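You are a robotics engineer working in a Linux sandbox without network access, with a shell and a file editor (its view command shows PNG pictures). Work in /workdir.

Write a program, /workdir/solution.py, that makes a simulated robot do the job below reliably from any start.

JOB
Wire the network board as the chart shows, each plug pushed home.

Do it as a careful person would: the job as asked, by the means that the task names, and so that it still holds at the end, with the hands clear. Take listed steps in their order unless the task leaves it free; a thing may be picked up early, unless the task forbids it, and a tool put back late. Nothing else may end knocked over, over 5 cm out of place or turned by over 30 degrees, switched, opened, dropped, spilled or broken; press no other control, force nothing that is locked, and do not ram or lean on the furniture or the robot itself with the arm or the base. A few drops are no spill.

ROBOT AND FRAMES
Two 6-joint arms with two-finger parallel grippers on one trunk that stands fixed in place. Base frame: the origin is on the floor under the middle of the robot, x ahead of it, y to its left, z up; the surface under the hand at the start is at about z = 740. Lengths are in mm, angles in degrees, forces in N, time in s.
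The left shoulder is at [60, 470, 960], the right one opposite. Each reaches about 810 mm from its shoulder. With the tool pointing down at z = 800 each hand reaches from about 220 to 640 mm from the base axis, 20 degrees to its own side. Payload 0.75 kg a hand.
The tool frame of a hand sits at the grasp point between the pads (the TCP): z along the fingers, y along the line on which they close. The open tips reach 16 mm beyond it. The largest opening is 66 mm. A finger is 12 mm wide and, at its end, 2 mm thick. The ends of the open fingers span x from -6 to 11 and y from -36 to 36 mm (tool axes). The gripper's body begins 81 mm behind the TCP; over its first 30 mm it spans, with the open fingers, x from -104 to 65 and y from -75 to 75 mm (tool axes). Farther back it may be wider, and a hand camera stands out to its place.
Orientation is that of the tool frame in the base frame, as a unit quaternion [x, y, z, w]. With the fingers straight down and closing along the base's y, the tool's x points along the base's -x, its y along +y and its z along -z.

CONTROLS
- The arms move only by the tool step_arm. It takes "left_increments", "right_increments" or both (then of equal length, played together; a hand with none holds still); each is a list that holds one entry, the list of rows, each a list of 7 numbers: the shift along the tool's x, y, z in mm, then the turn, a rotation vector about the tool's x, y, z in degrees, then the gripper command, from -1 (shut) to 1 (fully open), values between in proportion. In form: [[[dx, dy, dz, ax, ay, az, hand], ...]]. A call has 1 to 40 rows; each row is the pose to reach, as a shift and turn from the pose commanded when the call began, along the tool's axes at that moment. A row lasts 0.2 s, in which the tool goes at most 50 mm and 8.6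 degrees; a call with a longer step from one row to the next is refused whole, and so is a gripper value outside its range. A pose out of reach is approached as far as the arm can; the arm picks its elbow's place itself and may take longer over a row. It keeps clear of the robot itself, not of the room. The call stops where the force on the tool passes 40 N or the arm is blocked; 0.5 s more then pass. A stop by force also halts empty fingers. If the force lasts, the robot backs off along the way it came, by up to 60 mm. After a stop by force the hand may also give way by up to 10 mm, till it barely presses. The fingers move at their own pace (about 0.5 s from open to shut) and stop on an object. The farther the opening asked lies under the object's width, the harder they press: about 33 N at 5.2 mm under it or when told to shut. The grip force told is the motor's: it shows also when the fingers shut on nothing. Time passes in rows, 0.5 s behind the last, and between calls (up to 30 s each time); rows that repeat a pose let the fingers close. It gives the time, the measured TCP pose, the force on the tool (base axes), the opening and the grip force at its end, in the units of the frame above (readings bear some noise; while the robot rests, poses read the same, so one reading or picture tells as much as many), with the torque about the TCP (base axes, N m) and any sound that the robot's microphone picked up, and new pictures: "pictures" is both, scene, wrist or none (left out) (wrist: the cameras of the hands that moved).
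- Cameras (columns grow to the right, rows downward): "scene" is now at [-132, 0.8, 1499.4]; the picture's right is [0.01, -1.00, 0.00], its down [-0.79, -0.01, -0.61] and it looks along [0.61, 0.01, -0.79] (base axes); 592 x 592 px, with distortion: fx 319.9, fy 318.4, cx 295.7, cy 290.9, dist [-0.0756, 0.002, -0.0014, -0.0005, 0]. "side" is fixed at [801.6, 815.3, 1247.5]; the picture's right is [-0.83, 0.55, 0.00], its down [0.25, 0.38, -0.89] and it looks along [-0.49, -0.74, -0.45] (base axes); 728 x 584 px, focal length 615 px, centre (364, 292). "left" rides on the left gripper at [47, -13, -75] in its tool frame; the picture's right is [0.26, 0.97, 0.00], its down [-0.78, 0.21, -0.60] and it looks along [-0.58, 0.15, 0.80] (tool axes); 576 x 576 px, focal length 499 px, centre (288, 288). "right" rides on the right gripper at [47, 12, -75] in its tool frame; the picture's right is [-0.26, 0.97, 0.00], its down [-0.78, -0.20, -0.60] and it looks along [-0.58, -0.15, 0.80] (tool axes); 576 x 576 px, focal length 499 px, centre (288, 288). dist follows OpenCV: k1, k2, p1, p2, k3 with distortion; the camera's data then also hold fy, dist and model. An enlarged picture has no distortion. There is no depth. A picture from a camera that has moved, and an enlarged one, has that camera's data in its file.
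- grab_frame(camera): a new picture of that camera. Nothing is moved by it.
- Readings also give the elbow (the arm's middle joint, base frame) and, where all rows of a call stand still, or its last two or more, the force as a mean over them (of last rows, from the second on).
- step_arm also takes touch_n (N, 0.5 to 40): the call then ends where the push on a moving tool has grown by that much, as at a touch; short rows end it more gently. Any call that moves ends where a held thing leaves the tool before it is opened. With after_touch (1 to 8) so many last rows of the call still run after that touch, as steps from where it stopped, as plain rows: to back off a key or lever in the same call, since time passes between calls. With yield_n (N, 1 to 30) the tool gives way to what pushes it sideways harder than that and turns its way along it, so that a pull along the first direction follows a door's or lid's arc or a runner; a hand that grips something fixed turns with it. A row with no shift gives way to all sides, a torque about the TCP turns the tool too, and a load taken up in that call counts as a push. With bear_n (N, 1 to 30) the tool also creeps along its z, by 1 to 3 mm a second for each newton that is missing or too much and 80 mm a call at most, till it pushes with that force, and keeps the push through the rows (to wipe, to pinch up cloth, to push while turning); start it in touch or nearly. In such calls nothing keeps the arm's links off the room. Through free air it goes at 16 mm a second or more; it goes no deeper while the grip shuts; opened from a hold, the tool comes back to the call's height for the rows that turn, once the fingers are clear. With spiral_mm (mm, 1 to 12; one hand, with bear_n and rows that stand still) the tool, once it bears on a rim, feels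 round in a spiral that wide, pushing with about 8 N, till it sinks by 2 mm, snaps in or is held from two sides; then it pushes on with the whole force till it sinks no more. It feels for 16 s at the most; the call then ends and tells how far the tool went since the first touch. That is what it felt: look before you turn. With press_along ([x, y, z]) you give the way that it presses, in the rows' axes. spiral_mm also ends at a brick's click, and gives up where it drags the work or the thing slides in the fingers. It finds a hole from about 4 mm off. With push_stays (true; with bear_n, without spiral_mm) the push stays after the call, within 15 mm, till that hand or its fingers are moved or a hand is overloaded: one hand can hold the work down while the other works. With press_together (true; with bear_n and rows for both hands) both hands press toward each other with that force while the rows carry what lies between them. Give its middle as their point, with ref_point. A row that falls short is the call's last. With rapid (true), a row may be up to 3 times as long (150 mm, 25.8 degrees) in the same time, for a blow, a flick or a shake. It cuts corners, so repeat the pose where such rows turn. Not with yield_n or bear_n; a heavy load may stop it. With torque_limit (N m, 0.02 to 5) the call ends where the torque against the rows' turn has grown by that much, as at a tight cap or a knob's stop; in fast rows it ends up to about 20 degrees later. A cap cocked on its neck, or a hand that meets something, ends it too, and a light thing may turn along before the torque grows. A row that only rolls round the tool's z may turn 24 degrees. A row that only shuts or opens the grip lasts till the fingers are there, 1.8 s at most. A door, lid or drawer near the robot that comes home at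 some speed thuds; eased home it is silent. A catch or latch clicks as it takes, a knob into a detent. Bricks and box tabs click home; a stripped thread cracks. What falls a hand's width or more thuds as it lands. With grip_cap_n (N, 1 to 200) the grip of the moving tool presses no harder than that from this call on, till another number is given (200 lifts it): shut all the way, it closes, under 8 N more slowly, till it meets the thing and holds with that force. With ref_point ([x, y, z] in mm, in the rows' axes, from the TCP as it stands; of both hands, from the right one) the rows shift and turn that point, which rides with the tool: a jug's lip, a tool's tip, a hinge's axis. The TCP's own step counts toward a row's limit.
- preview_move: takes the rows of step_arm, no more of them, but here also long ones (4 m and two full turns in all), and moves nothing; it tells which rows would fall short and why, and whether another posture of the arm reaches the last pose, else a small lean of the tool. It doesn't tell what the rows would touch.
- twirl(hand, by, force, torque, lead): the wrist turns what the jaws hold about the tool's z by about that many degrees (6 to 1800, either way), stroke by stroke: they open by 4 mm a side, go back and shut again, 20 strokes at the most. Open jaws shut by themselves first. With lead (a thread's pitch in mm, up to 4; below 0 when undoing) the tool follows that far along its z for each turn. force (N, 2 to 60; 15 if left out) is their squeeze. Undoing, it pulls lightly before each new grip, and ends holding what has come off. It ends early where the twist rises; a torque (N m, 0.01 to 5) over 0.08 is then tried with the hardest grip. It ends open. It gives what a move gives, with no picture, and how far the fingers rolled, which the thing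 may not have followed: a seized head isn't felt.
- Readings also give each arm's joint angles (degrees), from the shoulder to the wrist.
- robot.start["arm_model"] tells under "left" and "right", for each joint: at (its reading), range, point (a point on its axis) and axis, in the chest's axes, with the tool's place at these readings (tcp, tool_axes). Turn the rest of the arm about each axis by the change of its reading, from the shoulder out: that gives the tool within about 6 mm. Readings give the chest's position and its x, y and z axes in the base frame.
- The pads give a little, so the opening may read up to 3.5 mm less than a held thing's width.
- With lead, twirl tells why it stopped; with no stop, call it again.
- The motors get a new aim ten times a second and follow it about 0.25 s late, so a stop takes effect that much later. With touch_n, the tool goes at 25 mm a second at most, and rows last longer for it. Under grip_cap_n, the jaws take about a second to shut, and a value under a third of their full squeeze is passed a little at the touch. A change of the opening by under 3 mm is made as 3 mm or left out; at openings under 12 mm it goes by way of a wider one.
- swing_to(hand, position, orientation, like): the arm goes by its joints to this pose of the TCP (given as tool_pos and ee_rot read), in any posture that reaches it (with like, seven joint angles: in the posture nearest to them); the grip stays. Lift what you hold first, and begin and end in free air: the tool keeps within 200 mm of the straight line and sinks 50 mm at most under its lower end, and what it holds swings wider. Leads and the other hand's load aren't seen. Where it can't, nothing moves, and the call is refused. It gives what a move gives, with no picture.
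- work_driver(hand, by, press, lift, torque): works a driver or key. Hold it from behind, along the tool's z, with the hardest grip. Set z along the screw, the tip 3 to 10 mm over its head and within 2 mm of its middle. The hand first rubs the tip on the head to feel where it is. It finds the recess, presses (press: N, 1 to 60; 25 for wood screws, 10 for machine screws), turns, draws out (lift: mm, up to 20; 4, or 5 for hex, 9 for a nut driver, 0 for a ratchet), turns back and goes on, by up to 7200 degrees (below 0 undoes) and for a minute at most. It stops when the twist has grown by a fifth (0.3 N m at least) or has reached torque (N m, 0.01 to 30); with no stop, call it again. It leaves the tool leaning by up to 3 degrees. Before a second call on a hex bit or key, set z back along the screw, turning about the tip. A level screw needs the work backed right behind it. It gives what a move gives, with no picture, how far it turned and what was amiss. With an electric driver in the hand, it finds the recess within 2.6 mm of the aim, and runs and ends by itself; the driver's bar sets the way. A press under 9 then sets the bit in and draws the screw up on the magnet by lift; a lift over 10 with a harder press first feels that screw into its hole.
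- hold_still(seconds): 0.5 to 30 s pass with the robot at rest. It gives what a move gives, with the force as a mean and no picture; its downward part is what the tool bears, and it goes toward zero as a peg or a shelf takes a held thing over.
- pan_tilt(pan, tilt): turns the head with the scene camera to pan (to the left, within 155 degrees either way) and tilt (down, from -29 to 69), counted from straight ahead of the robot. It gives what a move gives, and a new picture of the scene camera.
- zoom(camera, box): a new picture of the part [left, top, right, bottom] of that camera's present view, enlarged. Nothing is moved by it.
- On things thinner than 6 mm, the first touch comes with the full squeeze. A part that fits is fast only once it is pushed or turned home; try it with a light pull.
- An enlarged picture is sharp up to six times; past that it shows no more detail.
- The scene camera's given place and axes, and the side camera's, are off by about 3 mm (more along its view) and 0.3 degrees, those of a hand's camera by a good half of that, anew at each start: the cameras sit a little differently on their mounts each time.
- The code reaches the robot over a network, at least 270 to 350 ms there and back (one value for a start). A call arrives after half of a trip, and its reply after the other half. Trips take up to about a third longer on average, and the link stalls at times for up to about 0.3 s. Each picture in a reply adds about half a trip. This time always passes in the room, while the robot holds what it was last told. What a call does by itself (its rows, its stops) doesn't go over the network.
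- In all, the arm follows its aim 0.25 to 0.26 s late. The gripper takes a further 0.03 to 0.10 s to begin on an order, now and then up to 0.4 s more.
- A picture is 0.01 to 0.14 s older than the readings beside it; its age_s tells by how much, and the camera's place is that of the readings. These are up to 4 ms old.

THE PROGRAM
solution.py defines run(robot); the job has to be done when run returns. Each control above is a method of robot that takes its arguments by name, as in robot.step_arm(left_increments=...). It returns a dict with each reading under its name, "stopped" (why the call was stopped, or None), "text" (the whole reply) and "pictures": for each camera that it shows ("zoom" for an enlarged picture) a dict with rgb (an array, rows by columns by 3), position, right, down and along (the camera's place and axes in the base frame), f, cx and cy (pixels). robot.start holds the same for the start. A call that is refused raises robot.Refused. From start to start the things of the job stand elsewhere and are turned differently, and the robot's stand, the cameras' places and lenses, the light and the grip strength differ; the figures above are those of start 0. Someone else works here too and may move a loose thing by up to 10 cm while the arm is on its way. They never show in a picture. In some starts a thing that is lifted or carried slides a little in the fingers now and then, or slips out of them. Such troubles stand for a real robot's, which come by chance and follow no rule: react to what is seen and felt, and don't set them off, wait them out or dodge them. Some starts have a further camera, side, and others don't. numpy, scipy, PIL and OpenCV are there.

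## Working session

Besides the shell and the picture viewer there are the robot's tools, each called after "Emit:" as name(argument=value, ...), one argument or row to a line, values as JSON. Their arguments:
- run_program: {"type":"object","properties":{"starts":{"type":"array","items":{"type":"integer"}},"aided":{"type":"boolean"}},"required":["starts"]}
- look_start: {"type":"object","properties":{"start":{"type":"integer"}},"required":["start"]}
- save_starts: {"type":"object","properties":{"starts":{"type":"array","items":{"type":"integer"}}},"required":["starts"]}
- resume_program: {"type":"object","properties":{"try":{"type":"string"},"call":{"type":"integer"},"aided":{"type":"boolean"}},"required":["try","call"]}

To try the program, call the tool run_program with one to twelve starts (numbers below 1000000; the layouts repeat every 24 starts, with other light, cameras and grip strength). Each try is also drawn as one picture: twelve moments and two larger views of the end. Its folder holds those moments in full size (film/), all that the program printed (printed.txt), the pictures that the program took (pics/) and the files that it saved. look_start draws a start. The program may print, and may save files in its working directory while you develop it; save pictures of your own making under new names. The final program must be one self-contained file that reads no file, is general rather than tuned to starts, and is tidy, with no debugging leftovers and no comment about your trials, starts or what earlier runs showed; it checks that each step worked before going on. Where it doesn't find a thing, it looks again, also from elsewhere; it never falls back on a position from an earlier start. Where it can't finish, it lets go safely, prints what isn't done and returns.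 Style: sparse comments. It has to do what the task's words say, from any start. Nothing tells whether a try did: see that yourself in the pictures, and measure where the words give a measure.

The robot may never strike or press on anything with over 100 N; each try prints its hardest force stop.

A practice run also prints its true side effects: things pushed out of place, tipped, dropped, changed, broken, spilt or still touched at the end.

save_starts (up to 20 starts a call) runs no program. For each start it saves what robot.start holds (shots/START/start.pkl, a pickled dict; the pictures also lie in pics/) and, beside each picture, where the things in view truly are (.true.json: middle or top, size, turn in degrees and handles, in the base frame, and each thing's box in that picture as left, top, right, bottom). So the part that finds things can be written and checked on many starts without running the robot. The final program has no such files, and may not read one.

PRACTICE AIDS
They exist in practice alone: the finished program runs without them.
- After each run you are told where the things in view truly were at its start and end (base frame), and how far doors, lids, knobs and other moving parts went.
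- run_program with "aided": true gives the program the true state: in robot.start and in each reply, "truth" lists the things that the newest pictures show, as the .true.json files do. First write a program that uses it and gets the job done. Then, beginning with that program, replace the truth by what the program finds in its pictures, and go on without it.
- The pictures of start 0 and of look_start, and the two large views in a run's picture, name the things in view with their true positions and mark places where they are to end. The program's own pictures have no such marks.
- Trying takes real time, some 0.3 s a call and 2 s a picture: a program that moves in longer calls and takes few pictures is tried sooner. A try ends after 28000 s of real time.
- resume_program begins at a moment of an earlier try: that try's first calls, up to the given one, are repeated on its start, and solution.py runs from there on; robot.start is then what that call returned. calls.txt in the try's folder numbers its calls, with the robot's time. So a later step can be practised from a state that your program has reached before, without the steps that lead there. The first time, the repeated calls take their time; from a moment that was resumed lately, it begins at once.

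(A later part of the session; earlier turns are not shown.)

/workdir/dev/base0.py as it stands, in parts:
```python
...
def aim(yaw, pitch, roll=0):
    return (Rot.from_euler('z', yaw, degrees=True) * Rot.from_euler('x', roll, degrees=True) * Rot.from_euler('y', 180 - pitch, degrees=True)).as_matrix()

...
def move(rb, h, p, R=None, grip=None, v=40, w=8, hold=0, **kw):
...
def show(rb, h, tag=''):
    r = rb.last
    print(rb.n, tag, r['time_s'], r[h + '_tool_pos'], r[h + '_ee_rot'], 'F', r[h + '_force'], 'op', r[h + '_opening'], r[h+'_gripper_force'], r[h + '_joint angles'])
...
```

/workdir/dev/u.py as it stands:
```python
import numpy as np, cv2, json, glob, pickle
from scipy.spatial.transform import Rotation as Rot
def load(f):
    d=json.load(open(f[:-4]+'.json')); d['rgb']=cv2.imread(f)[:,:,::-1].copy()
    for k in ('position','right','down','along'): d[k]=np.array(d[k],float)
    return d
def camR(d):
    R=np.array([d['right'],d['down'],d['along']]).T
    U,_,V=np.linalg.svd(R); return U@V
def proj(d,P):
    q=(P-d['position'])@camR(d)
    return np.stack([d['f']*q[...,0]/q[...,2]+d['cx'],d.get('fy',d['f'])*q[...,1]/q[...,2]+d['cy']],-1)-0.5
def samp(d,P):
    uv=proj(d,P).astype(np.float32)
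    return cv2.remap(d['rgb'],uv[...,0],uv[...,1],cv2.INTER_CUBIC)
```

View /workdir/tmp/m.png

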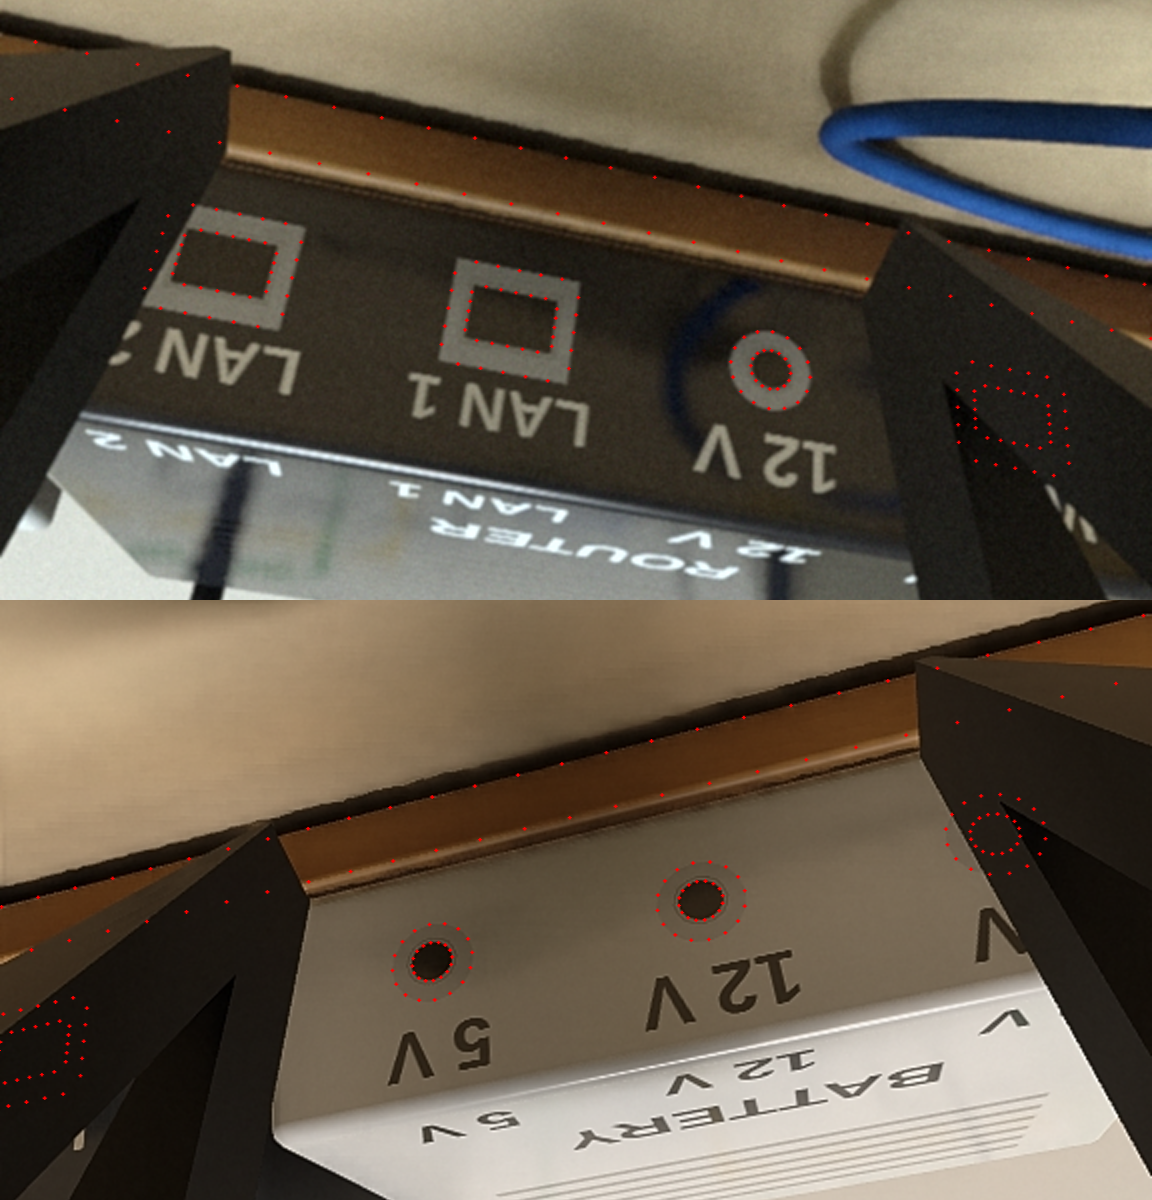

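```bash
cd /workdir
python3 - <<'E'
import json,numpy as np,glob
for s in range(24):
    T={}
    for f in glob.glob(f'shots/{s}/pics/*.true.json'):
        for t in json.load(open(f))['things']: T[(t['name'],*t['centre'])]=t
    b=[t for t in T.values() if t['name']=='network board'][0]
    a=np.radians(b['yaw']+90); R=np.array([[np.cos(a),np.sin(a)],[-np.sin(a),np.cos(a)]])
    o=[]
    for n in('network plug','power plug'):
        P=np.array([t['centre'] for t in T.values() if t['name']==n]); Q=(P[:,:2]-b['centre'][:2])@R.T
        o.append(f"{len(P)} x{P[:,0].min():.0f}..{P[:,0].max():.0f} y{P[:,1].min():.0f}..{P[:,1].max():.0f} z{P[:,2].max():.0f} u{Q[:,0].min():.0f}..{Q[:,0].max():.0f} v{Q[:,1].min():.0f}..{Q[:,1].max():.0f} tilt{sorted(set(t['tilt'] for t in T.values() if t['name']==n))}")
    print(s,' | '.join(o))
E
cat > dev/e2.py <<'E'
import cv2
def sproj(d,P):
    R=np.array([d['right'],d['down'],d['along']]); q=(np.asarray(P,float)-d['position'])@R.T
    K=np.array([[d['f'],0,d['cx']],[0,d['fy'],d['cy']],[0,0,1]])
    return cv2.projectPoints(q,np.zeros(3),np.zeros(3),K,np.array(d['dist'],float))[0][:,0]
def main(rb):
    b=[t for t in rb.start['truth'] if t['name']=='network board'][0]
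    yb=b['yaw']+90; Rb=Rot.from_euler('z',yb,degrees=True).as_matrix(); c=np.array([*b['centre'][:2],740.])
    W=lambda p:np.array(p,float)@Rb.T+c
    move(rb,'right',[300,-400,1000],aim(0,20)); move(rb,'left',[300,400,1000],aim(0,20))
    d=rb.grab_frame(camera='scene')['pictures']['scene']
    uv=sproj(d,W([[u,v,w] for u,w in((-430,0),(-20,60)) for v in(-490,490)]))
    lo,hi=np.maximum(uv.min(0),0),np.minimum(uv.max(0),591); side=hi[1]-lo[1]; n=int(np.ceil((hi[0]-lo[0])/side*1.02))
    for x in np.linspace(lo[0],hi[0]-side,n): rb.zoom(camera='scene',box=[int(x),int(lo[1]),int(x)+int(side),int(lo[1])+int(side)])
    uv=sproj(d,W([[u,v,w] for u,w in((-70,0),(260,250)) for v in(-240,240)]))
    rb.zoom(camera='scene',box=[*map(int,uv.min(0)),*map(int,uv.max(0))])
    for h,s in(('left',1),('right',-1)):
        for p,y,pt,ro in [([-160,200,110],0,30,0),([-170,280,130],-35,30,0),([-170,120,130],35,30,0),([-150,200,200],0,0,0),([-200,150,110],60,30,0),([-140,90,80],0,35,0),([-140,260,80],0,30,15)]:
            p=W([p[0],p[1]*s,p[2]])
            move(rb,h,p,aim(yb+y*s,pt,ro*s),pictures='wrist',hold=2); show(rb,h,str(p.round()))
        move(rb,h,[330,250*s,880],aim(0,0),grip=-.5,hold=2,pictures='wrist')
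        move(rb,h,[300,400*s,1000],aim(0,20),grip=1)
E
cat dev/base0.py dev/e2.py > solution.py
```

```text
0 6 x242..475 y380..414 z748 u-337..-104 v323..361 tilt[90] | 4 x229..363 y-148..-105 z745 u-341..-206 v-203..-162 tilt[90]
1 6 x244..435 y291..381 z748 u-351..-160 v227..316 tilt[89, 90, 91] | 4 x234..363 y-148..-101 z745 u-354..-224 v-214..-168 tilt[90]
2 6 x253..453 y286..389 z748 u-329..-131 v216..323 tilt[90, 91] | 4 x233..363 y-170..-150 z745 u-341..-211 v-239..-218 tilt[90]
3 6 x243..457 y274..402 z748 u-319..-101 v223..348 tilt[90] | 4 x249..364 y-223..-148 z745 u-341..-223 v-267..-197 tilt[90]
4 6 x246..432 y306..391 z748 u-351..-163 v320..404 tilt[90] | 4 x245..364 y-148..-106 z745 u-336..-216 v-136..-95 tilt[90]
5 6 x238..478 y396..414 z748 u-370..-131 v334..361 tilt[90] | 4 x246..364 y-148..-81 z745 u-345..-225 v-206..-141 tilt[90]
6 6 x265..457 y264..409 z748 u-288..-95 v288..432 tilt[90] | 4 x250..363 y-161..-148 z745 u-312..-199 v-135..-123 tilt[90]
7 6 x252..443 y237..374 z748 u-321..-129 v317..453 tilt[90] | 4 x233..363 y-198..-92 z745 u-347..-219 v-118..-11 tilt[90]
8 6 x246..445 y256..392 z748 u-352..-154 v201..342 tilt[90] | 4 x242..362 y-139..-131 z745 u-320..-200 v-194..-193 tilt[90]
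9 6 x245..443 y375..405 z748 u-308..-112 v339..373 tilt[90] | 4 x237..364 y-148..-124 z745 u-353..-227 v-185..-155 tilt[90]
10 6 x267..438 y323..402 z748 u-335..-165 v249..334 tilt[90] | 4 x249..363 y-192..-168 z745 u-301..-189 v-272..-244 tilt[90]
11 6 x246..489 y322..345 z747 u-322..-79 v381..406 tilt[90] | 4 x251..364 y-244..-196 z745 u-327..-213 v-180..-134 tilt[90]
12 6 x206..435 y272..355 z748 u-343..-122 v289..392 tilt[90, 91] | 4 x197..314 y-198..-120 z745 u-315..-194 v-174..-99 tilt[90]
13 6 x236..458 y293..373 z748 u-370..-157 v311..414 tilt[90] | 4 x233..363 y-181..-148 z745 u-323..-197 v-161..-114 tilt[90]
14 6 x261..447 y257..409 z747 u-338..-152 v236..388 tilt[90] | 4 x274..466 y-136..-31 z745 u-325..-133 v-157..-52 tilt[90]
15 6 x245..450 y368..403 z747 u-353..-148 v396..434 tilt[90] | 4 x264..364 y-242..-146 z745 u-313..-216 v-212..-115 tilt[90]
16 6 x246..492 y355..383 z748 u-359..-116 v335..382 tilt[90] | 4 x235..365 y-148..-115 z745 u-328..-196 v-159..-131 tilt[90]
17 6 x258..486 y397..412 z748 u-353..-126 v381..408 tilt[90] | 4 x253..364 y-148..-107 z745 u-323..-210 v-159..-120 tilt[90]
18 6 x250..472 y368..422 z748 u-337..-115 v341..395 tilt[90] | 4 x249..364 y-148..-120 z745 u-338..-223 v-175..-147 tilt[90]
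19 6 x240..446 y338..375 z748 u-376..-174 v332..381 tilt[90] | 4 x250..363 y-165..-148 z745 u-313..-202 v-168..-144 tilt[90]
20 6 x246..446 y299..396 z747 u-315..-111 v272..364 tilt[90] | 4 x251..364 y-129..-47 z745 u-328..-220 v-162..-74 tilt[90]
21 6 x189..437 y260..335 z748 u-368..-121 v337..416 tilt[90] | 4 x185..314 y-198..-123 z745 u-365..-235 v-120..-46 tilt[90]
22 6 x305..517 y359..414 z748 u-336..-126 v280..338 tilt[90] | 4 x304..413 y-148..-5 z745 u-324..-210 v-224..-82 tilt[90]
23 6 x252..469 y360..405 z748 u-324..-107 v397..441 tilt[90] | 4 x253..364 y-218..-148 z745 u-333..-221 v-180..-111 tilt[90]
```

Emit:
run_program(
  starts=[0,1,4,7,11,12,14,17,19,21,22,23],
  aided=true,
)

```text
start 0: the program ran to its end; ended at 54 s after 25 calls; force stops 0; side effects: none; picture: runs/005_start0/film.png
truly, at the start (base frame, mm): network board middle [573.0, 51.0, 815.0], turned -91.0 degrees; blue network lead middle [466.0, 281.0, 751.0]; network plug middle [435.0, 409.0, 747.0], turned 36.0 degrees; network plug middle [475.0, 414.0, 747.0], turned 30.0 degrees; yellow network lead middle [318.0, 265.0, 753.0]; network plug middle [348.0, 394.0, 747.0], turned 10.0 degrees; network plug middle [386.0, 380.0, 747.0], turned 1.0 degrees; green network lead middle [291.0, 258.0, 746.0]; network plug middle [242.0, 380.0, 748.0], turned 46.0 degrees; network plug middle [281.0, 391.0, 747.0], turned 49.0 degrees; black power lead middle [337.0, -278.0, 743.0]; power plug middle [323.0, -148.0, 745.0], turned 0.0 degrees; power plug middle [363.0, -148.0, 745.0], turned 0.0 degrees; black power lead middle [227.0, -236.0, 742.0]; power plug middle [229.0, -105.0, 745.0], turned -7.0 degrees; power plug middle [269.0, -110.0, 745.0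], turned -7.0 degrees
truly, at the end (base frame, mm): network board middle [573.0, 51.0, 815.0], turned -91.0 degrees; blue network lead middle [466.0, 281.0, 751.0]; network plug middle [435.0, 409.0, 747.0], turned 36.0 degrees; network plug middle [475.0, 414.0, 747.0], turned 30.0 degrees; yellow network lead middle [318.0, 265.0, 753.0]; network plug middle [348.0, 394.0, 747.0], turned 10.0 degrees; network plug middle [386.0, 380.0, 747.0], turned 1.0 degrees; green network lead middle [291.0, 258.0, 746.0]; network plug middle [242.0, 380.0, 748.0], turned 46.0 degrees; network plug middle [281.0, 391.0, 747.0], turned 49.0 degrees; black power lead middle [337.0, -278.0, 743.0]; power plug middle [323.0, -148.0, 745.0], turned 0.0 degrees; power plug middle [363.0, -148.0, 745.0], turned 0.0 degrees; black power lead middle [227.0, -236.0, 742.0]; power plug middle [229.0, -105.0, 745.0], turned -7.0 degrees; power plug middle [269.0, -110.0, 745.0], turned -7.0 degrees
8 [417. 254. 850.] 8.8 [417.1, 262.7, 850.1] [0.007, 0.965, 0.002, 0.262] F [-2.0, 2.9, 1.4] op 65.9 0.0 [39.0, 12.5, 0.0, 124.0, -45.7, 26.3, 76.6]
9 [408. 334. 870.] 11.2 [408.0, 324.3, 867.1] [0.303, 0.917, -0.084, 0.245] F [5.3, -3.0, -1.8] op 65.9 0.0 [17.6, 2.8, 0.0, 133.4, 32.7, 18.0, -47.9]
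10 [405. 174. 870.] 14.4 [405.8, 179.3, 872.8] [-0.281, 0.923, 0.078, 0.252] F [-2.4, 3.6, 1.3] op 65.9 0.0 [53.0, 25.3, 0.0, 97.1, -35.5, 61.1, 105.4]
11 [427. 254. 940.] 17.0 [424.8, 251.8, 933.8] [0.004, 1.0, 0.001, -0.008] F [-2.4, 0.1, -2.7] op 65.9 0.0 [30.7, 16.9, 0.0, 91.9, 0.4, 72.2, 30.0]
12 [376. 204. 850.] 20.2 [378.6, 206.4, 855.0] [-0.476, 0.84, 0.121, 0.23] F [-3.4, 3.9, 0.3] op 65.9 0.1 [52.7, 27.3, 0.0, 97.5, -30.2, 69.3, 126.2]
13 [435. 143. 820.] 23.2 [436.3, 137.9, 824.9] [0.006, 0.952, -0.007, 0.305] F [-0.3, -1.3, 2.5] op 65.9 0.1 [51.6, 29.5, 0.0, 103.4, -52.4, 34.1, 92.1]
14 [438. 313. 820.] 25.6 [435.8, 316.5, 812.7] [0.044, 0.959, 0.13, 0.248] F [3.8, -4.0, -3.5] op 65.9 0.2 [35.5, 20.5, 0.0, 122.4, -57.4, 33.7, 78.3]
17 [ 410. -146.  850.] 32.9 [410.9, -150.1, 848.5] [0.007, 0.966, -0.008, 0.257] F [-3.2, -4.8, 1.5] op 65.9 0.1 [52.2, 24.0, 0.0, 104.9, -39.2, 39.7, 81.1]
18 [ 398. -226.  870.] 35.2 [399.7, -221.0, 867.3] [-0.284, 0.924, 0.077, 0.245] F [3.3, 3.2, -2.0] op 65.9 0.1 [36.8, 8.8, 0.0, 124.7, -4.0, 16.8, 6.1]
19 [401. -66. 870.] 38.4 [401.7, -71.5, 874.6] [0.302, 0.917, -0.083, 0.249] F [-3.7, -8.1, 0.1] op 65.9 0.0 [60.4, 41.6, 0.0, 67.4, -31.0, 77.0, 105.5]
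20 [ 420. -146.  940.] 41.0 [415.7, -144.6, 925.6] [0.008, 1.0, -0.004, -0.01] F [-1.1, 0.1, -3.6] op 65.9 0.0 [42.3, 28.3, 0.0, 75.3, 0.5, 77.6, 43.0]
21 [370. -95. 850.] 44.2 [375.6, -95.1, 861.9] [0.494, 0.83, -0.122, 0.229] F [-3.8, -7.7, 1.0] op 65.9 0.0 [60.2, 43.2, 0.0, 67.0, -26.1, 85.9, 127.2]
22 [431. -37. 820.] 47.2 [431.5, -30.1, 824.1] [0.007, 0.953, 0.005, 0.303] F [1.5, 3.4, 0.8] op 65.9 0.1 [59.7, 43.2, 0.0, 77.0, -41.6, 48.3, 85.8]
23 [ 428. -207.  820.] 49.6 [427.8, -210.1, 811.8] [-0.025, 0.958, -0.134, 0.252] F [3.7, 3.9, -2.2] op 65.9 0.1 [48.8, 29.3, 0.0, 106.0, -47.1, 46.1, 79.8]
real 56.32568979263306

start 1: the program ran to its end; ended at 57 s after 25 calls; force stops 0; side effects: none; picture: runs/005_start1/film.png
truly, at the start (base frame, mm): network board middle [591.0, 61.0, 815.0], turned -91.0 degrees; blue network lead middle [404.0, 162.0, 745.0]; network plug middle [411.0, 292.0, 748.0], turned -99.0 degrees; network plug middle [435.0, 291.0, 747.0], turned 13.0 degrees; yellow network lead middle [372.0, 247.0, 749.0]; network plug middle [343.0, 377.0, 747.0], turned 34.0 degrees; network plug middle [383.0, 381.0, 747.0], turned -17.0 degrees; green network lead middle [330.0, 208.0, 754.0]; network plug middle [244.0, 309.0, 748.0], turned 117.0 degrees; network plug middle [278.0, 329.0, 747.0], turned 47.0 degrees; black power lead middle [337.0, -278.0, 743.0]; power plug middle [323.0, -148.0, 745.0], turned 0.0 degrees; power plug middle [363.0, -148.0, 745.0], turned 0.0 degrees; black power lead middle [258.0, -232.0, 743.0]; power plug middle [234.0, -104.0, 745.0], turned 4.0 degrees; power plug middle [274.0, -101.0, 745.0], turned 5.0 degrees
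truly, at the end (base frame, mm): network board middle [591.0, 61.0, 815.0], turned -91.0 degrees; blue network lead middle [404.0, 162.0, 745.0]; network plug middle [411.0, 292.0, 748.0], turned -99.0 degrees; network plug middle [435.0, 291.0, 747.0], turned 13.0 degrees; yellow network lead middle [372.0, 247.0, 749.0]; network plug middle [343.0, 377.0, 747.0], turned 34.0 degrees; network plug middle [383.0, 381.0, 747.0], turned -17.0 degrees; green network lead middle [330.0, 208.0, 754.0]; network plug middle [244.0, 309.0, 748.0], turned 117.0 degrees; network plug middle [278.0, 329.0, 747.0], turned 47.0 degrees; black power lead middle [337.0, -278.0, 743.0]; power plug middle [323.0, -148.0, 745.0], turned 0.0 degrees; power plug middle [363.0, -148.0, 745.0], turned 0.0 degrees; black power lead middle [258.0, -232.0, 743.0]; power plug middle [234.0, -104.0, 745.0], turned 4.0 degrees; power plug middle [274.0, -101.0, 745.0], turned 5.0 degrees
8 [435. 264. 850.] 9.9 [434.0, 271.0, 849.4] [0.011, 0.966, 0.001, 0.26] F [-2.2, 2.5, 1.5] op 65.9 0.0 [35.9, 13.7, 0.0, 122.1, -43.1, 25.3, 71.0]
9 [426. 344. 870.] 12.4 [426.8, 338.0, 866.3] [0.296, 0.92, -0.084, 0.241] F [3.6, -1.7, -0.9] op 65.9 0.2 [14.1, 5.2, 0.0, 130.2, 33.6, 20.2, -50.8]
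10 [423. 184. 870.] 15.6 [423.5, 188.6, 872.8] [-0.279, 0.922, 0.078, 0.256] F [-3.5, 4.7, -0.3] op 65.9 0.1 [50.6, 25.9, 0.0, 96.3, -36.1, 60.1, 103.4]
11 [445. 264. 940.] 18.3 [440.5, 261.5, 934.2] [0.009, 1.0, -0.002, -0.006] F [-2.5, 0.8, -2.4] op 65.9 0.1 [28.5, 18.2, 0.0, 89.7, 0.6, 72.6, 27.2]
12 [394. 214. 850.] 21.5 [398.1, 216.2, 855.2] [-0.478, 0.839, 0.125, 0.23] F [-2.5, 4.8, 1.3] op 65.9 0.1 [50.0, 28.3, 0.0, 95.8, -30.8, 69.2, 123.9]
13 [453. 153. 820.] 24.6 [453.7, 148.3, 823.8] [0.005, 0.952, -0.006, 0.305] F [-0.4, -0.8, 2.2] op 65.9 0.1 [48.9, 30.1, 0.0, 102.5, -51.9, 32.9, 89.4]
14 [456. 323. 820.] 27.0 [455.2, 325.7, 813.2] [0.041, 0.959, 0.126, 0.251] F [3.4, -2.9, -2.9] op 65.9 0.0 [32.4, 21.6, 0.0, 120.1, -57.2, 32.3, 75.4]
17 [ 428. -136.  850.] 34.6 [427.7, -143.2, 848.3] [0.005, 0.967, -0.009, 0.256] F [-2.2, -4.8, 1.3] op 65.9 0.0 [50.8, 26.4, 0.0, 100.6, -37.5, 40.5, 77.8]
18 [ 416. -216.  870.] 37.0 [416.4, -210.8, 865.1] [-0.282, 0.924, 0.075, 0.247] F [4.0, 4.2, -2.6] op 65.9 0.0 [36.6, 11.9, 0.0, 120.7, -4.6, 17.6, 6.6]
19 [419. -56. 870.] 40.3 [421.8, -60.1, 875.5] [0.297, 0.918, -0.08, 0.249] F [-3.9, -8.8, 0.1] op 65.9 0.0 [59.2, 45.8, 0.0, 59.4, -30.7, 79.5, 102.0]
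20 [ 438. -136.  940.] 42.9 [432.8, -135.1, 926.8] [0.012, 1.0, -0.003, -0.007] F [2.7, 2.9, -1.6] op 65.9 0.0 [41.8, 32.0, 0.0, 68.8, 0.3, 80.1, 43.1]
21 [388. -85. 850.] 46.2 [391.9, -85.5, 862.8] [0.488, 0.834, -0.123, 0.228] F [-4.2, -8.1, -0.1] op 65.9 0.2 [59.2, 46.8, 0.0, 59.9, -26.2, 88.6, 124.2]
22 [449. -27. 820.] 49.2 [448.8, -23.8, 816.5] [0.015, 0.954, -0.003, 0.301] F [2.7, 4.9, 0.8] op 65.9 0.1 [58.6, 47.3, 0.0, 70.4, -39.9, 50.7, 83.1]
23 [ 446. -197.  820.] 51.7 [447.4, -195.6, 817.4] [-0.027, 0.958, -0.128, 0.253] F [4.2, 4.2, -3.2] op 65.9 0.1 [48.0, 31.6, 0.0, 100.1, -44.9, 47.6, 75.6]
real 58.06476283073425

start 4: the program ran to its end; ended at 54 s after 25 calls; force stops 0; side effects: none; picture: runs/005_start4/film.png
truly, at the start (base frame, mm): network board middle [584.0, -21.0, 815.0], turned -92.0 degrees; blue network lead middle [412.0, 175.0, 745.0]; network plug middle [392.0, 306.0, 747.0], turned -13.0 degrees; network plug middle [432.0, 306.0, 747.0], turned 22.0 degrees; yellow network lead middle [364.0, 257.0, 753.0]; network plug middle [333.0, 386.0, 747.0], turned 38.0 degrees; network plug middle [372.0, 391.0, 747.0], turned 17.0 degrees; green network lead middle [289.0, 228.0, 751.0]; network plug middle [246.0, 353.0, 748.0], turned 41.0 degrees; network plug middle [285.0, 361.0, 747.0], turned 33.0 degrees; black power lead middle [347.0, -276.0, 743.0]; power plug middle [324.0, -148.0, 745.0], turned 4.0 degrees; power plug middle [364.0, -145.0, 745.0], turned 4.0 degrees; black power lead middle [263.0, -236.0, 743.0]; power plug middle [245.0, -107.0, 745.0], turned 2.0 degrees; power plug middle [285.0, -106.0, 745.0], turned 2.0 degrees
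truly, at the end (base frame, mm): network board middle [584.0, -21.0, 815.0], turned -92.0 degrees; blue network lead middle [412.0, 175.0, 745.0]; network plug middle [392.0, 306.0, 747.0], turned -13.0 degrees; network plug middle [432.0, 306.0, 747.0], turned 22.0 degrees; yellow network lead middle [364.0, 257.0, 753.0]; network plug middle [333.0, 386.0, 747.0], turned 38.0 degrees; network plug middle [372.0, 391.0, 747.0], turned 17.0 degrees; green network lead middle [289.0, 228.0, 751.0]; network plug middle [246.0, 353.0, 748.0], turned 41.0 degrees; network plug middle [285.0, 361.0, 747.0], turned 33.0 degrees; black power lead middle [347.0, -276.0, 743.0]; power plug middle [324.0, -148.0, 745.0], turned 4.0 degrees; power plug middle [364.0, -145.0, 745.0], turned 4.0 degrees; black power lead middle [263.0, -236.0, 743.0]; power plug middle [245.0, -107.0, 745.0], turned 2.0 degrees; power plug middle [285.0, -106.0, 745.0], turned 2.0 degrees
8 [431. 184. 850.] 9.0 [434.3, 194.8, 849.6] [0.013, 0.966, 0.005, 0.26] F [-3.1, 3.8, 1.3] op 66.0 0.0 [45.2, 20.9, 0.0, 110.1, -40.3, 33.7, 74.7]
9 [424. 265. 870.] 11.5 [422.3, 259.3, 863.7] [0.31, 0.916, -0.087, 0.241] F [3.1, -1.8, -2.9] op 66.0 0.0 [27.6, 9.2, 0.0, 125.1, 18.1, 17.3, -25.7]
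10 [418. 105. 870.] 14.6 [421.3, 109.4, 875.6] [-0.278, 0.923, 0.074, 0.254] F [-3.6, 7.1, 0.9] op 66.0 0.1 [56.4, 36.0, 0.0, 77.7, -32.9, 69.6, 102.6]
11 [441. 184. 940.] 17.2 [437.7, 182.0, 930.5] [0.018, 1.0, 0.004, -0.01] F [-1.0, 0.7, -2.2] op 66.0 0.0 [37.2, 26.6, 0.0, 77.2, 0.3, 77.3, 35.0]
12 [389. 136. 850.] 20.4 [393.1, 136.8, 859.6] [-0.469, 0.845, 0.117, 0.231] F [-3.7, 5.6, -0.2] op 66.0 0.1 [56.3, 37.4, 0.0, 78.3, -28.3, 78.2, 123.7]
13 [447.  74. 820.] 23.4 [447.3, 68.3, 824.3] [0.01, 0.952, -0.008, 0.307] F [-0.4, -1.7, 2.3] op 66.0 0.1 [55.7, 38.7, 0.0, 86.0, -44.8, 41.7, 85.2]
14 [453. 244. 820.] 25.7 [455.4, 245.2, 810.6] [0.055, 0.959, 0.125, 0.249] F [3.6, -5.0, -3.7] op 66.0 0.0 [41.9, 28.0, 0.0, 108.6, -49.1, 39.9, 73.0]
17 [ 417. -215.  850.] 32.6 [416.1, -221.6, 851.4] [0.015, 0.966, -0.009, 0.256] F [-2.6, -4.7, 1.5] op 66.0 0.0 [44.6, 16.6, 0.0, 116.7, -42.0, 33.0, 79.4]
18 [ 404. -295.  870.] 35.0 [405.6, -287.1, 866.8] [-0.275, 0.926, 0.078, 0.248] F [4.7, 3.0, -1.9] op 66.0 0.1 [25.8, 4.4, 0.0, 131.3, 16.0, 15.0, -21.7]
19 [ 410. -135.  870.] 38.1 [410.7, -142.4, 870.9] [0.305, 0.915, -0.086, 0.251] F [-4.0, -5.6, 0.7] op 66.0 0.1 [55.3, 31.8, 0.0, 86.2, -33.5, 67.5, 106.8]
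20 [ 427. -216.  940.] 40.7 [422.9, -212.9, 928.7] [0.021, 1.0, -0.003, -0.01] F [-0.6, 0.0, -4.6] op 66.0 0.1 [35.1, 20.9, 0.0, 86.7, 0.4, 73.6, 37.3]
21 [ 379. -164.  850.] 43.8 [383.7, -164.6, 861.2] [0.498, 0.827, -0.127, 0.226] F [-4.1, -5.4, 0.3] op 66.0 0.1 [55.0, 33.5, 0.0, 85.0, -27.6, 77.0, 127.1]
22 [ 441. -106.  820.] 46.8 [440.5, -99.3, 823.9] [0.018, 0.952, 0.0, 0.306] F [-0.5, 1.2, 2.5] op 66.0 0.0 [54.7, 35.0, 0.0, 93.1, -47.7, 40.6, 91.0]
23 [ 435. -276.  820.] 49.2 [435.1, -278.2, 813.0] [-0.018, 0.959, -0.133, 0.249] F [3.1, 3.2, -3.1] op 66.0 0.1 [40.8, 23.8, 0.0, 116.1, -52.4, 39.3, 80.1]
real 55.50843906402588

start 7: the program ran to its end; ended at 55 s after 25 calls; force stops 0; side effects: none; picture: runs/005_start7/film.png
truly, at the start (base frame, mm): network board middle [580.0, -76.0, 815.0], turned -89.0 degrees; blue network lead middle [400.0, 241.0, 745.0]; network plug middle [404.0, 374.0, 747.0], turned -15.0 degrees; network plug middle [443.0, 367.0, 747.0], turned 9.0 degrees; yellow network lead middle [393.0, 120.0, 750.0]; network plug middle [331.0, 237.0, 748.0], turned 50.0 degrees; network plug middle [367.0, 251.0, 748.0], turned 21.0 degrees; green network lead middle [232.0, 184.0, 751.0]; network plug middle [252.0, 315.0, 747.0], turned 14.0 degrees; network plug middle [290.0, 304.0, 747.0], turned 7.0 degrees; black power lead middle [337.0, -328.0, 743.0]; power plug middle [323.0, -198.0, 745.0], turned 0.0 degrees; power plug middle [363.0, -198.0, 745.0], turned 0.0 degrees; black power lead middle [270.0, -224.0, 743.0]; power plug middle [233.0, -99.0, 745.0], turned 10.0 degrees; power plug middle [273.0, -92.0, 745.0], turned 10.0 degrees
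truly, at the end (base frame, mm): network board middle [580.0, -76.0, 815.0], turned -89.0 degrees; blue network lead middle [400.0, 241.0, 745.0]; network plug middle [404.0, 374.0, 747.0], turned -15.0 degrees; network plug middle [443.0, 367.0, 747.0], turned 9.0 degrees; yellow network lead middle [393.0, 120.0, 750.0]; network plug middle [331.0, 237.0, 748.0], turned 50.0 degrees; network plug middle [367.0, 251.0, 748.0], turned 21.0 degrees; green network lead middle [232.0, 184.0, 751.0]; network plug middle [252.0, 315.0, 747.0], turned 14.0 degrees; network plug middle [290.0, 304.0, 747.0], turned 7.0 degrees; black power lead middle [337.0, -328.0, 743.0]; power plug middle [323.0, -198.0, 745.0], turned 0.0 degrees; power plug middle [363.0, -198.0, 745.0], turned 0.0 degrees; black power lead middle [270.0, -224.0, 743.0]; power plug middle [233.0, -99.0, 745.0], turned 10.0 degrees; power plug middle [273.0, -92.0, 745.0], turned 10.0 degrees
8 [417. 121. 850.] 9.8 [414.9, 129.2, 850.3] [-0.002, 0.966, 0.008, 0.259] F [-3.3, 4.2, 0.8] op 65.9 0.2 [53.5, 26.5, 0.0, 100.0, -38.0, 41.9, 79.9]
9 [405. 201. 870.] 12.2 [404.3, 193.7, 863.0] [0.282, 0.924, -0.076, 0.245] F [3.9, -5.1, -2.0] op 65.9 0.0 [40.0, 12.4, 0.0, 120.3, -9.3, 18.0, 14.2]
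10 [408.  41. 870.] 15.3 [411.1, 45.5, 874.0] [-0.299, 0.917, 0.081, 0.25] F [-2.4, 4.2, 0.3] op 65.9 0.1 [60.9, 47.8, 0.0, 55.9, -30.5, 81.6, 103.0]
11 [427. 121. 940.] 17.9 [420.8, 120.1, 929.5] [-0.009, 1.0, 0.005, -0.009] F [-1.1, 0.4, -3.2] op 65.9 0.1 [44.0, 32.5, 0.0, 67.5, 0.3, 81.2, 44.9]
12 [377.  70. 850.] 21.1 [382.7, 69.9, 860.7] [-0.492, 0.831, 0.121, 0.228] F [-3.2, 5.4, 0.2] op 65.9 0.0 [60.8, 49.2, 0.0, 55.7, -25.7, 90.8, 125.3]
13 [438.  12. 820.] 24.0 [436.1, 11.4, 809.5] [-0.008, 0.955, 0.01, 0.297] F [2.5, -5.8, -2.2] op 65.9 0.0 [60.4, 49.2, 0.0, 68.0, -39.3, 52.7, 83.0]
14 [435. 182. 820.] 26.4 [436.7, 178.0, 819.2] [0.019, 0.959, 0.122, 0.254] F [4.6, -5.9, -3.6] op 65.9 0.1 [50.4, 32.0, 0.0, 98.7, -43.7, 49.0, 77.4]
17 [ 424. -279.  850.] 33.4 [420.5, -283.3, 849.3] [-0.008, 0.966, -0.002, 0.257] F [-4.3, -2.0, 2.2] op 65.9 0.0 [35.5, 11.3, 0.0, 125.9, -44.3, 24.3, 72.4]
18 [ 415. -359.  870.] 35.8 [418.3, -353.0, 867.7] [-0.3, 0.917, 0.086, 0.247] F [4.4, 1.8, -1.7] op 65.9 0.0 [11.4, 3.1, 0.0, 133.0, 38.7, 20.5, -58.7]
19 [ 412. -199.  870.] 38.9 [412.6, -204.3, 870.9] [0.282, 0.922, -0.081, 0.252] F [-3.7, -4.6, 0.5] op 65.9 0.1 [50.3, 23.3, 0.0, 101.1, -36.6, 58.6, 104.6]
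20 [ 434. -279.  940.] 41.5 [430.2, -275.9, 936.7] [-0.009, 1.0, 0.001, -0.005] F [-2.7, -1.9, -1.1] op 65.9 0.2 [27.5, 15.2, 0.0, 93.8, 0.3, 71.6, 26.2]
21 [ 383. -229.  850.] 44.7 [385.9, -231.9, 854.7] [0.475, 0.84, -0.125, 0.229] F [-3.7, -4.2, 0.3] op 65.9 0.1 [49.8, 25.3, 0.0, 101.2, -31.4, 67.1, 124.8]
22 [ 442. -168.  820.] 47.6 [442.6, -162.5, 822.5] [-0.006, 0.953, 0.008, 0.304] F [-0.7, -0.3, 2.1] op 65.9 0.1 [48.7, 27.8, 0.0, 107.2, -55.0, 31.1, 92.9]
23 [ 445. -338.  820.] 50.0 [444.4, -338.8, 814.5] [-0.04, 0.959, -0.127, 0.251] F [4.3, 2.7, -3.6] op 65.9 0.1 [31.6, 19.5, 0.0, 123.7, -59.4, 31.3, 77.3]
real 55.58876419067383

start 11: the program ran to its end; ended at 56 s after 25 calls; force stops 0; side effects: none; picture: runs/005_start11/film.png
truly, at the start (base frame, mm): network board middle [575.0, -58.0, 815.0], turned -89.0 degrees; blue network lead middle [418.0, 209.0, 744.0]; network plug middle [452.0, 337.0, 747.0], turned -47.0 degrees; network plug middle [489.0, 322.0, 747.0], turned -3.0 degrees; yellow network lead middle [376.0, 212.0, 750.0]; network plug middle [349.0, 342.0, 747.0], turned 36.0 degrees; network plug middle [389.0, 345.0, 747.0], turned 10.0 degrees; green network lead middle [257.0, 209.0, 751.0]; network plug middle [246.0, 341.0, 747.0], turned 27.0 degrees; network plug middle [286.0, 339.0, 747.0], turned 20.0 degrees; black power lead middle [339.0, -327.0, 743.0]; power plug middle [324.0, -196.0, 745.0], turned 0.0 degrees; power plug middle [364.0, -196.0, 745.0], turned 0.0 degrees; black power lead middle [334.0, -344.0, 744.0]; power plug middle [251.0, -244.0, 745.0], turned 33.0 degrees; power plug middle [285.0, -222.0, 745.0], turned 33.0 degrees
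truly, at the end (base frame, mm): network board middle [575.0, -58.0, 815.0], turned -89.0 degrees; blue network lead middle [418.0, 209.0, 744.0]; network plug middle [452.0, 337.0, 747.0], turned -47.0 degrees; network plug middle [489.0, 322.0, 747.0], turned -3.0 degrees; yellow network lead middle [376.0, 212.0, 750.0]; network plug middle [349.0, 342.0, 747.0], turned 36.0 degrees; network plug middle [389.0, 345.0, 747.0], turned 10.0 degrees; green network lead middle [257.0, 209.0, 751.0]; network plug middle [246.0, 341.0, 747.0], turned 27.0 degrees; network plug middle [286.0, 339.0, 747.0], turned 20.0 degrees; black power lead middle [339.0, -327.0, 743.0]; power plug middle [324.0, -196.0, 745.0], turned 0.0 degrees; power plug middle [364.0, -196.0, 745.0], turned 0.0 degrees; black power lead middle [334.0, -344.0, 744.0]; power plug middle [251.0, -244.0, 745.0], turned 33.0 degrees; power plug middle [285.0, -222.0, 745.0], turned 33.0 degrees
8 [412. 139. 850.] 9.8 [413.2, 148.7, 849.1] [-0.009, 0.966, 0.01, 0.26] F [-3.6, 5.1, 1.3] op 65.9 0.0 [52.2, 24.4, 0.0, 104.1, -39.5, 40.2, 81.5]
9 [400. 219. 870.] 12.2 [397.6, 213.2, 866.0] [0.285, 0.923, -0.077, 0.245] F [3.4, -4.0, -2.5] op 65.9 0.0 [38.0, 9.4, 0.0, 124.1, -5.6, 16.8, 8.6]
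10 [403.  59. 870.] 15.5 [406.5, 64.6, 874.3] [-0.297, 0.918, 0.08, 0.252] F [-4.1, 7.6, 0.6] op 65.9 0.1 [60.4, 43.2, 0.0, 64.7, -31.2, 77.7, 104.6]
11 [422. 139. 940.] 18.1 [417.7, 137.2, 926.7] [-0.012, 1.0, 0.006, -0.01] F [0.2, -1.0, -3.2] op 65.9 0.0 [42.8, 29.7, 0.0, 72.8, 0.3, 78.9, 44.1]
12 [372.  88. 850.] 21.4 [377.0, 88.8, 863.4] [-0.493, 0.832, 0.119, 0.224] F [-4.3, 8.4, 0.0] op 65.9 0.0 [60.2, 44.2, 0.0, 64.6, -25.5, 86.8, 126.4]
13 [433.  30. 820.] 24.5 [432.5, 24.2, 822.3] [-0.011, 0.953, 0.001, 0.304] F [1.1, -2.4, 0.6] op 65.9 0.0 [60.2, 44.9, 0.0, 74.1, -41.3, 50.2, 85.5]
14 [430. 200. 820.] 27.0 [430.1, 201.4, 812.0] [0.027, 0.958, 0.133, 0.251] F [4.1, -5.0, -3.5] op 65.9 0.0 [49.3, 30.4, 0.0, 103.8, -46.2, 47.0, 78.7]
17 [ 419. -261.  850.] 34.0 [418.1, -266.5, 849.1] [-0.007, 0.966, -0.003, 0.258] F [-4.0, -3.4, 1.9] op 65.9 0.1 [38.3, 12.5, 0.0, 124.1, -44.8, 26.2, 75.2]
18 [ 410. -341.  870.] 36.5 [412.4, -333.5, 868.5] [-0.302, 0.917, 0.085, 0.247] F [3.9, 2.8, -1.4] op 65.9 0.1 [15.5, 2.8, 0.0, 133.2, 35.3, 18.9, -52.1]
19 [ 407. -181.  870.] 39.7 [407.5, -189.1, 870.9] [0.283, 0.922, -0.079, 0.252] F [-2.7, -4.7, 0.7] op 65.9 0.0 [52.0, 24.5, 0.0, 98.9, -35.8, 60.0, 105.4]
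20 [ 429. -261.  940.] 42.4 [424.6, -256.9, 932.6] [-0.008, 1.0, -0.002, -0.009] F [-1.4, -0.1, -2.7] op 65.9 0.1 [30.2, 16.5, 0.0, 92.7, 0.3, 71.8, 29.1]
21 [ 378. -211.  850.] 45.7 [382.8, -213.5, 857.7] [0.477, 0.84, -0.122, 0.228] F [-3.5, -4.4, 0.5] op 65.9 0.2 [51.7, 26.6, 0.0, 98.0, -30.3, 69.1, 125.4]
22 [ 437. -150.  820.] 48.7 [437.2, -143.7, 824.2] [-0.005, 0.952, 0.007, 0.307] F [0.1, 1.5, 1.7] op 65.9 0.0 [51.1, 29.1, 0.0, 104.6, -53.8, 33.4, 93.3]
23 [ 440. -320.  820.] 51.4 [439.4, -321.9, 813.3] [-0.046, 0.958, -0.128, 0.253] F [1.6, 2.0, -3.3] op 65.9 0.1 [34.4, 20.2, 0.0, 122.8, -58.9, 32.7, 78.6]
real 58.56603932380676

start 12: the program ran to its end; ended at 56 s after 25 calls; force stops 0; side effects: none; picture: runs/005_start12/film.png
truly, at the start (base frame, mm): network board middle [522.0, -46.0, 815.0], turned -95.0 degrees; blue network lead middle [414.0, 223.0, 751.0]; network plug middle [395.0, 353.0, 747.0], turned 31.0 degrees; network plug middle [435.0, 355.0, 747.0], turned 27.0 degrees; yellow network lead middle [322.0, 222.0, 746.0]; network plug middle [286.0, 349.0, 747.0], turned 39.0 degrees; network plug middle [326.0, 355.0, 747.0], turned 25.0 degrees; green network lead middle [287.0, 166.0, 751.0]; network plug middle [206.0, 272.0, 748.0], turned 109.0 degrees; network plug middle [242.0, 290.0, 747.0], turned 40.0 degrees; black power lead middle [283.0, -328.0, 744.0]; power plug middle [267.0, -198.0, 745.0], turned 6.0 degrees; power plug middle [314.0, -198.0, 745.0], turned 1.0 degrees; black power lead middle [283.0, -242.0, 743.0]; power plug middle [197.0, -142.0, 745.0], turned 33.0 degrees; power plug middle [231.0, -120.0, 745.0], turned 34.0 degrees
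truly, at the end (base frame, mm): network board middle [522.0, -46.0, 815.0], turned -95.0 degrees; blue network lead middle [414.0, 223.0, 751.0]; network plug middle [395.0, 353.0, 747.0], turned 31.0 degrees; network plug middle [435.0, 355.0, 747.0], turned 27.0 degrees; yellow network lead middle [322.0, 222.0, 746.0]; network plug middle [286.0, 349.0, 747.0], turned 39.0 degrees; network plug middle [326.0, 355.0, 747.0], turned 25.0 degrees; green network lead middle [287.0, 166.0, 751.0]; network plug middle [206.0, 272.0, 748.0], turned 109.0 degrees; network plug middle [242.0, 290.0, 747.0], turned 40.0 degrees; black power lead middle [283.0, -328.0, 744.0]; power plug middle [267.0, -198.0, 745.0], turned 6.0 degrees; power plug middle [314.0, -198.0, 745.0], turned 1.0 degrees; black power lead middle [283.0, -242.0, 743.0]; power plug middle [197.0, -142.0, 745.0], turned 33.0 degrees; power plug middle [231.0, -120.0, 745.0], turned 34.0 degrees
8 [380. 167. 850.] 9.8 [380.2, 172.7, 847.5] [0.042, 0.965, -0.004, 0.26] F [-3.1, 3.4, 1.2] op 66.0 0.1 [52.9, 17.8, 0.0, 115.9, -43.6, 33.6, 82.2]
9 [377. 248. 870.] 12.3 [377.1, 242.6, 867.3] [0.332, 0.907, -0.094, 0.241] F [4.2, -3.9, -2.0] op 66.0 0.0 [33.7, 4.2, 0.0, 131.4, 14.7, 15.2, -19.8]
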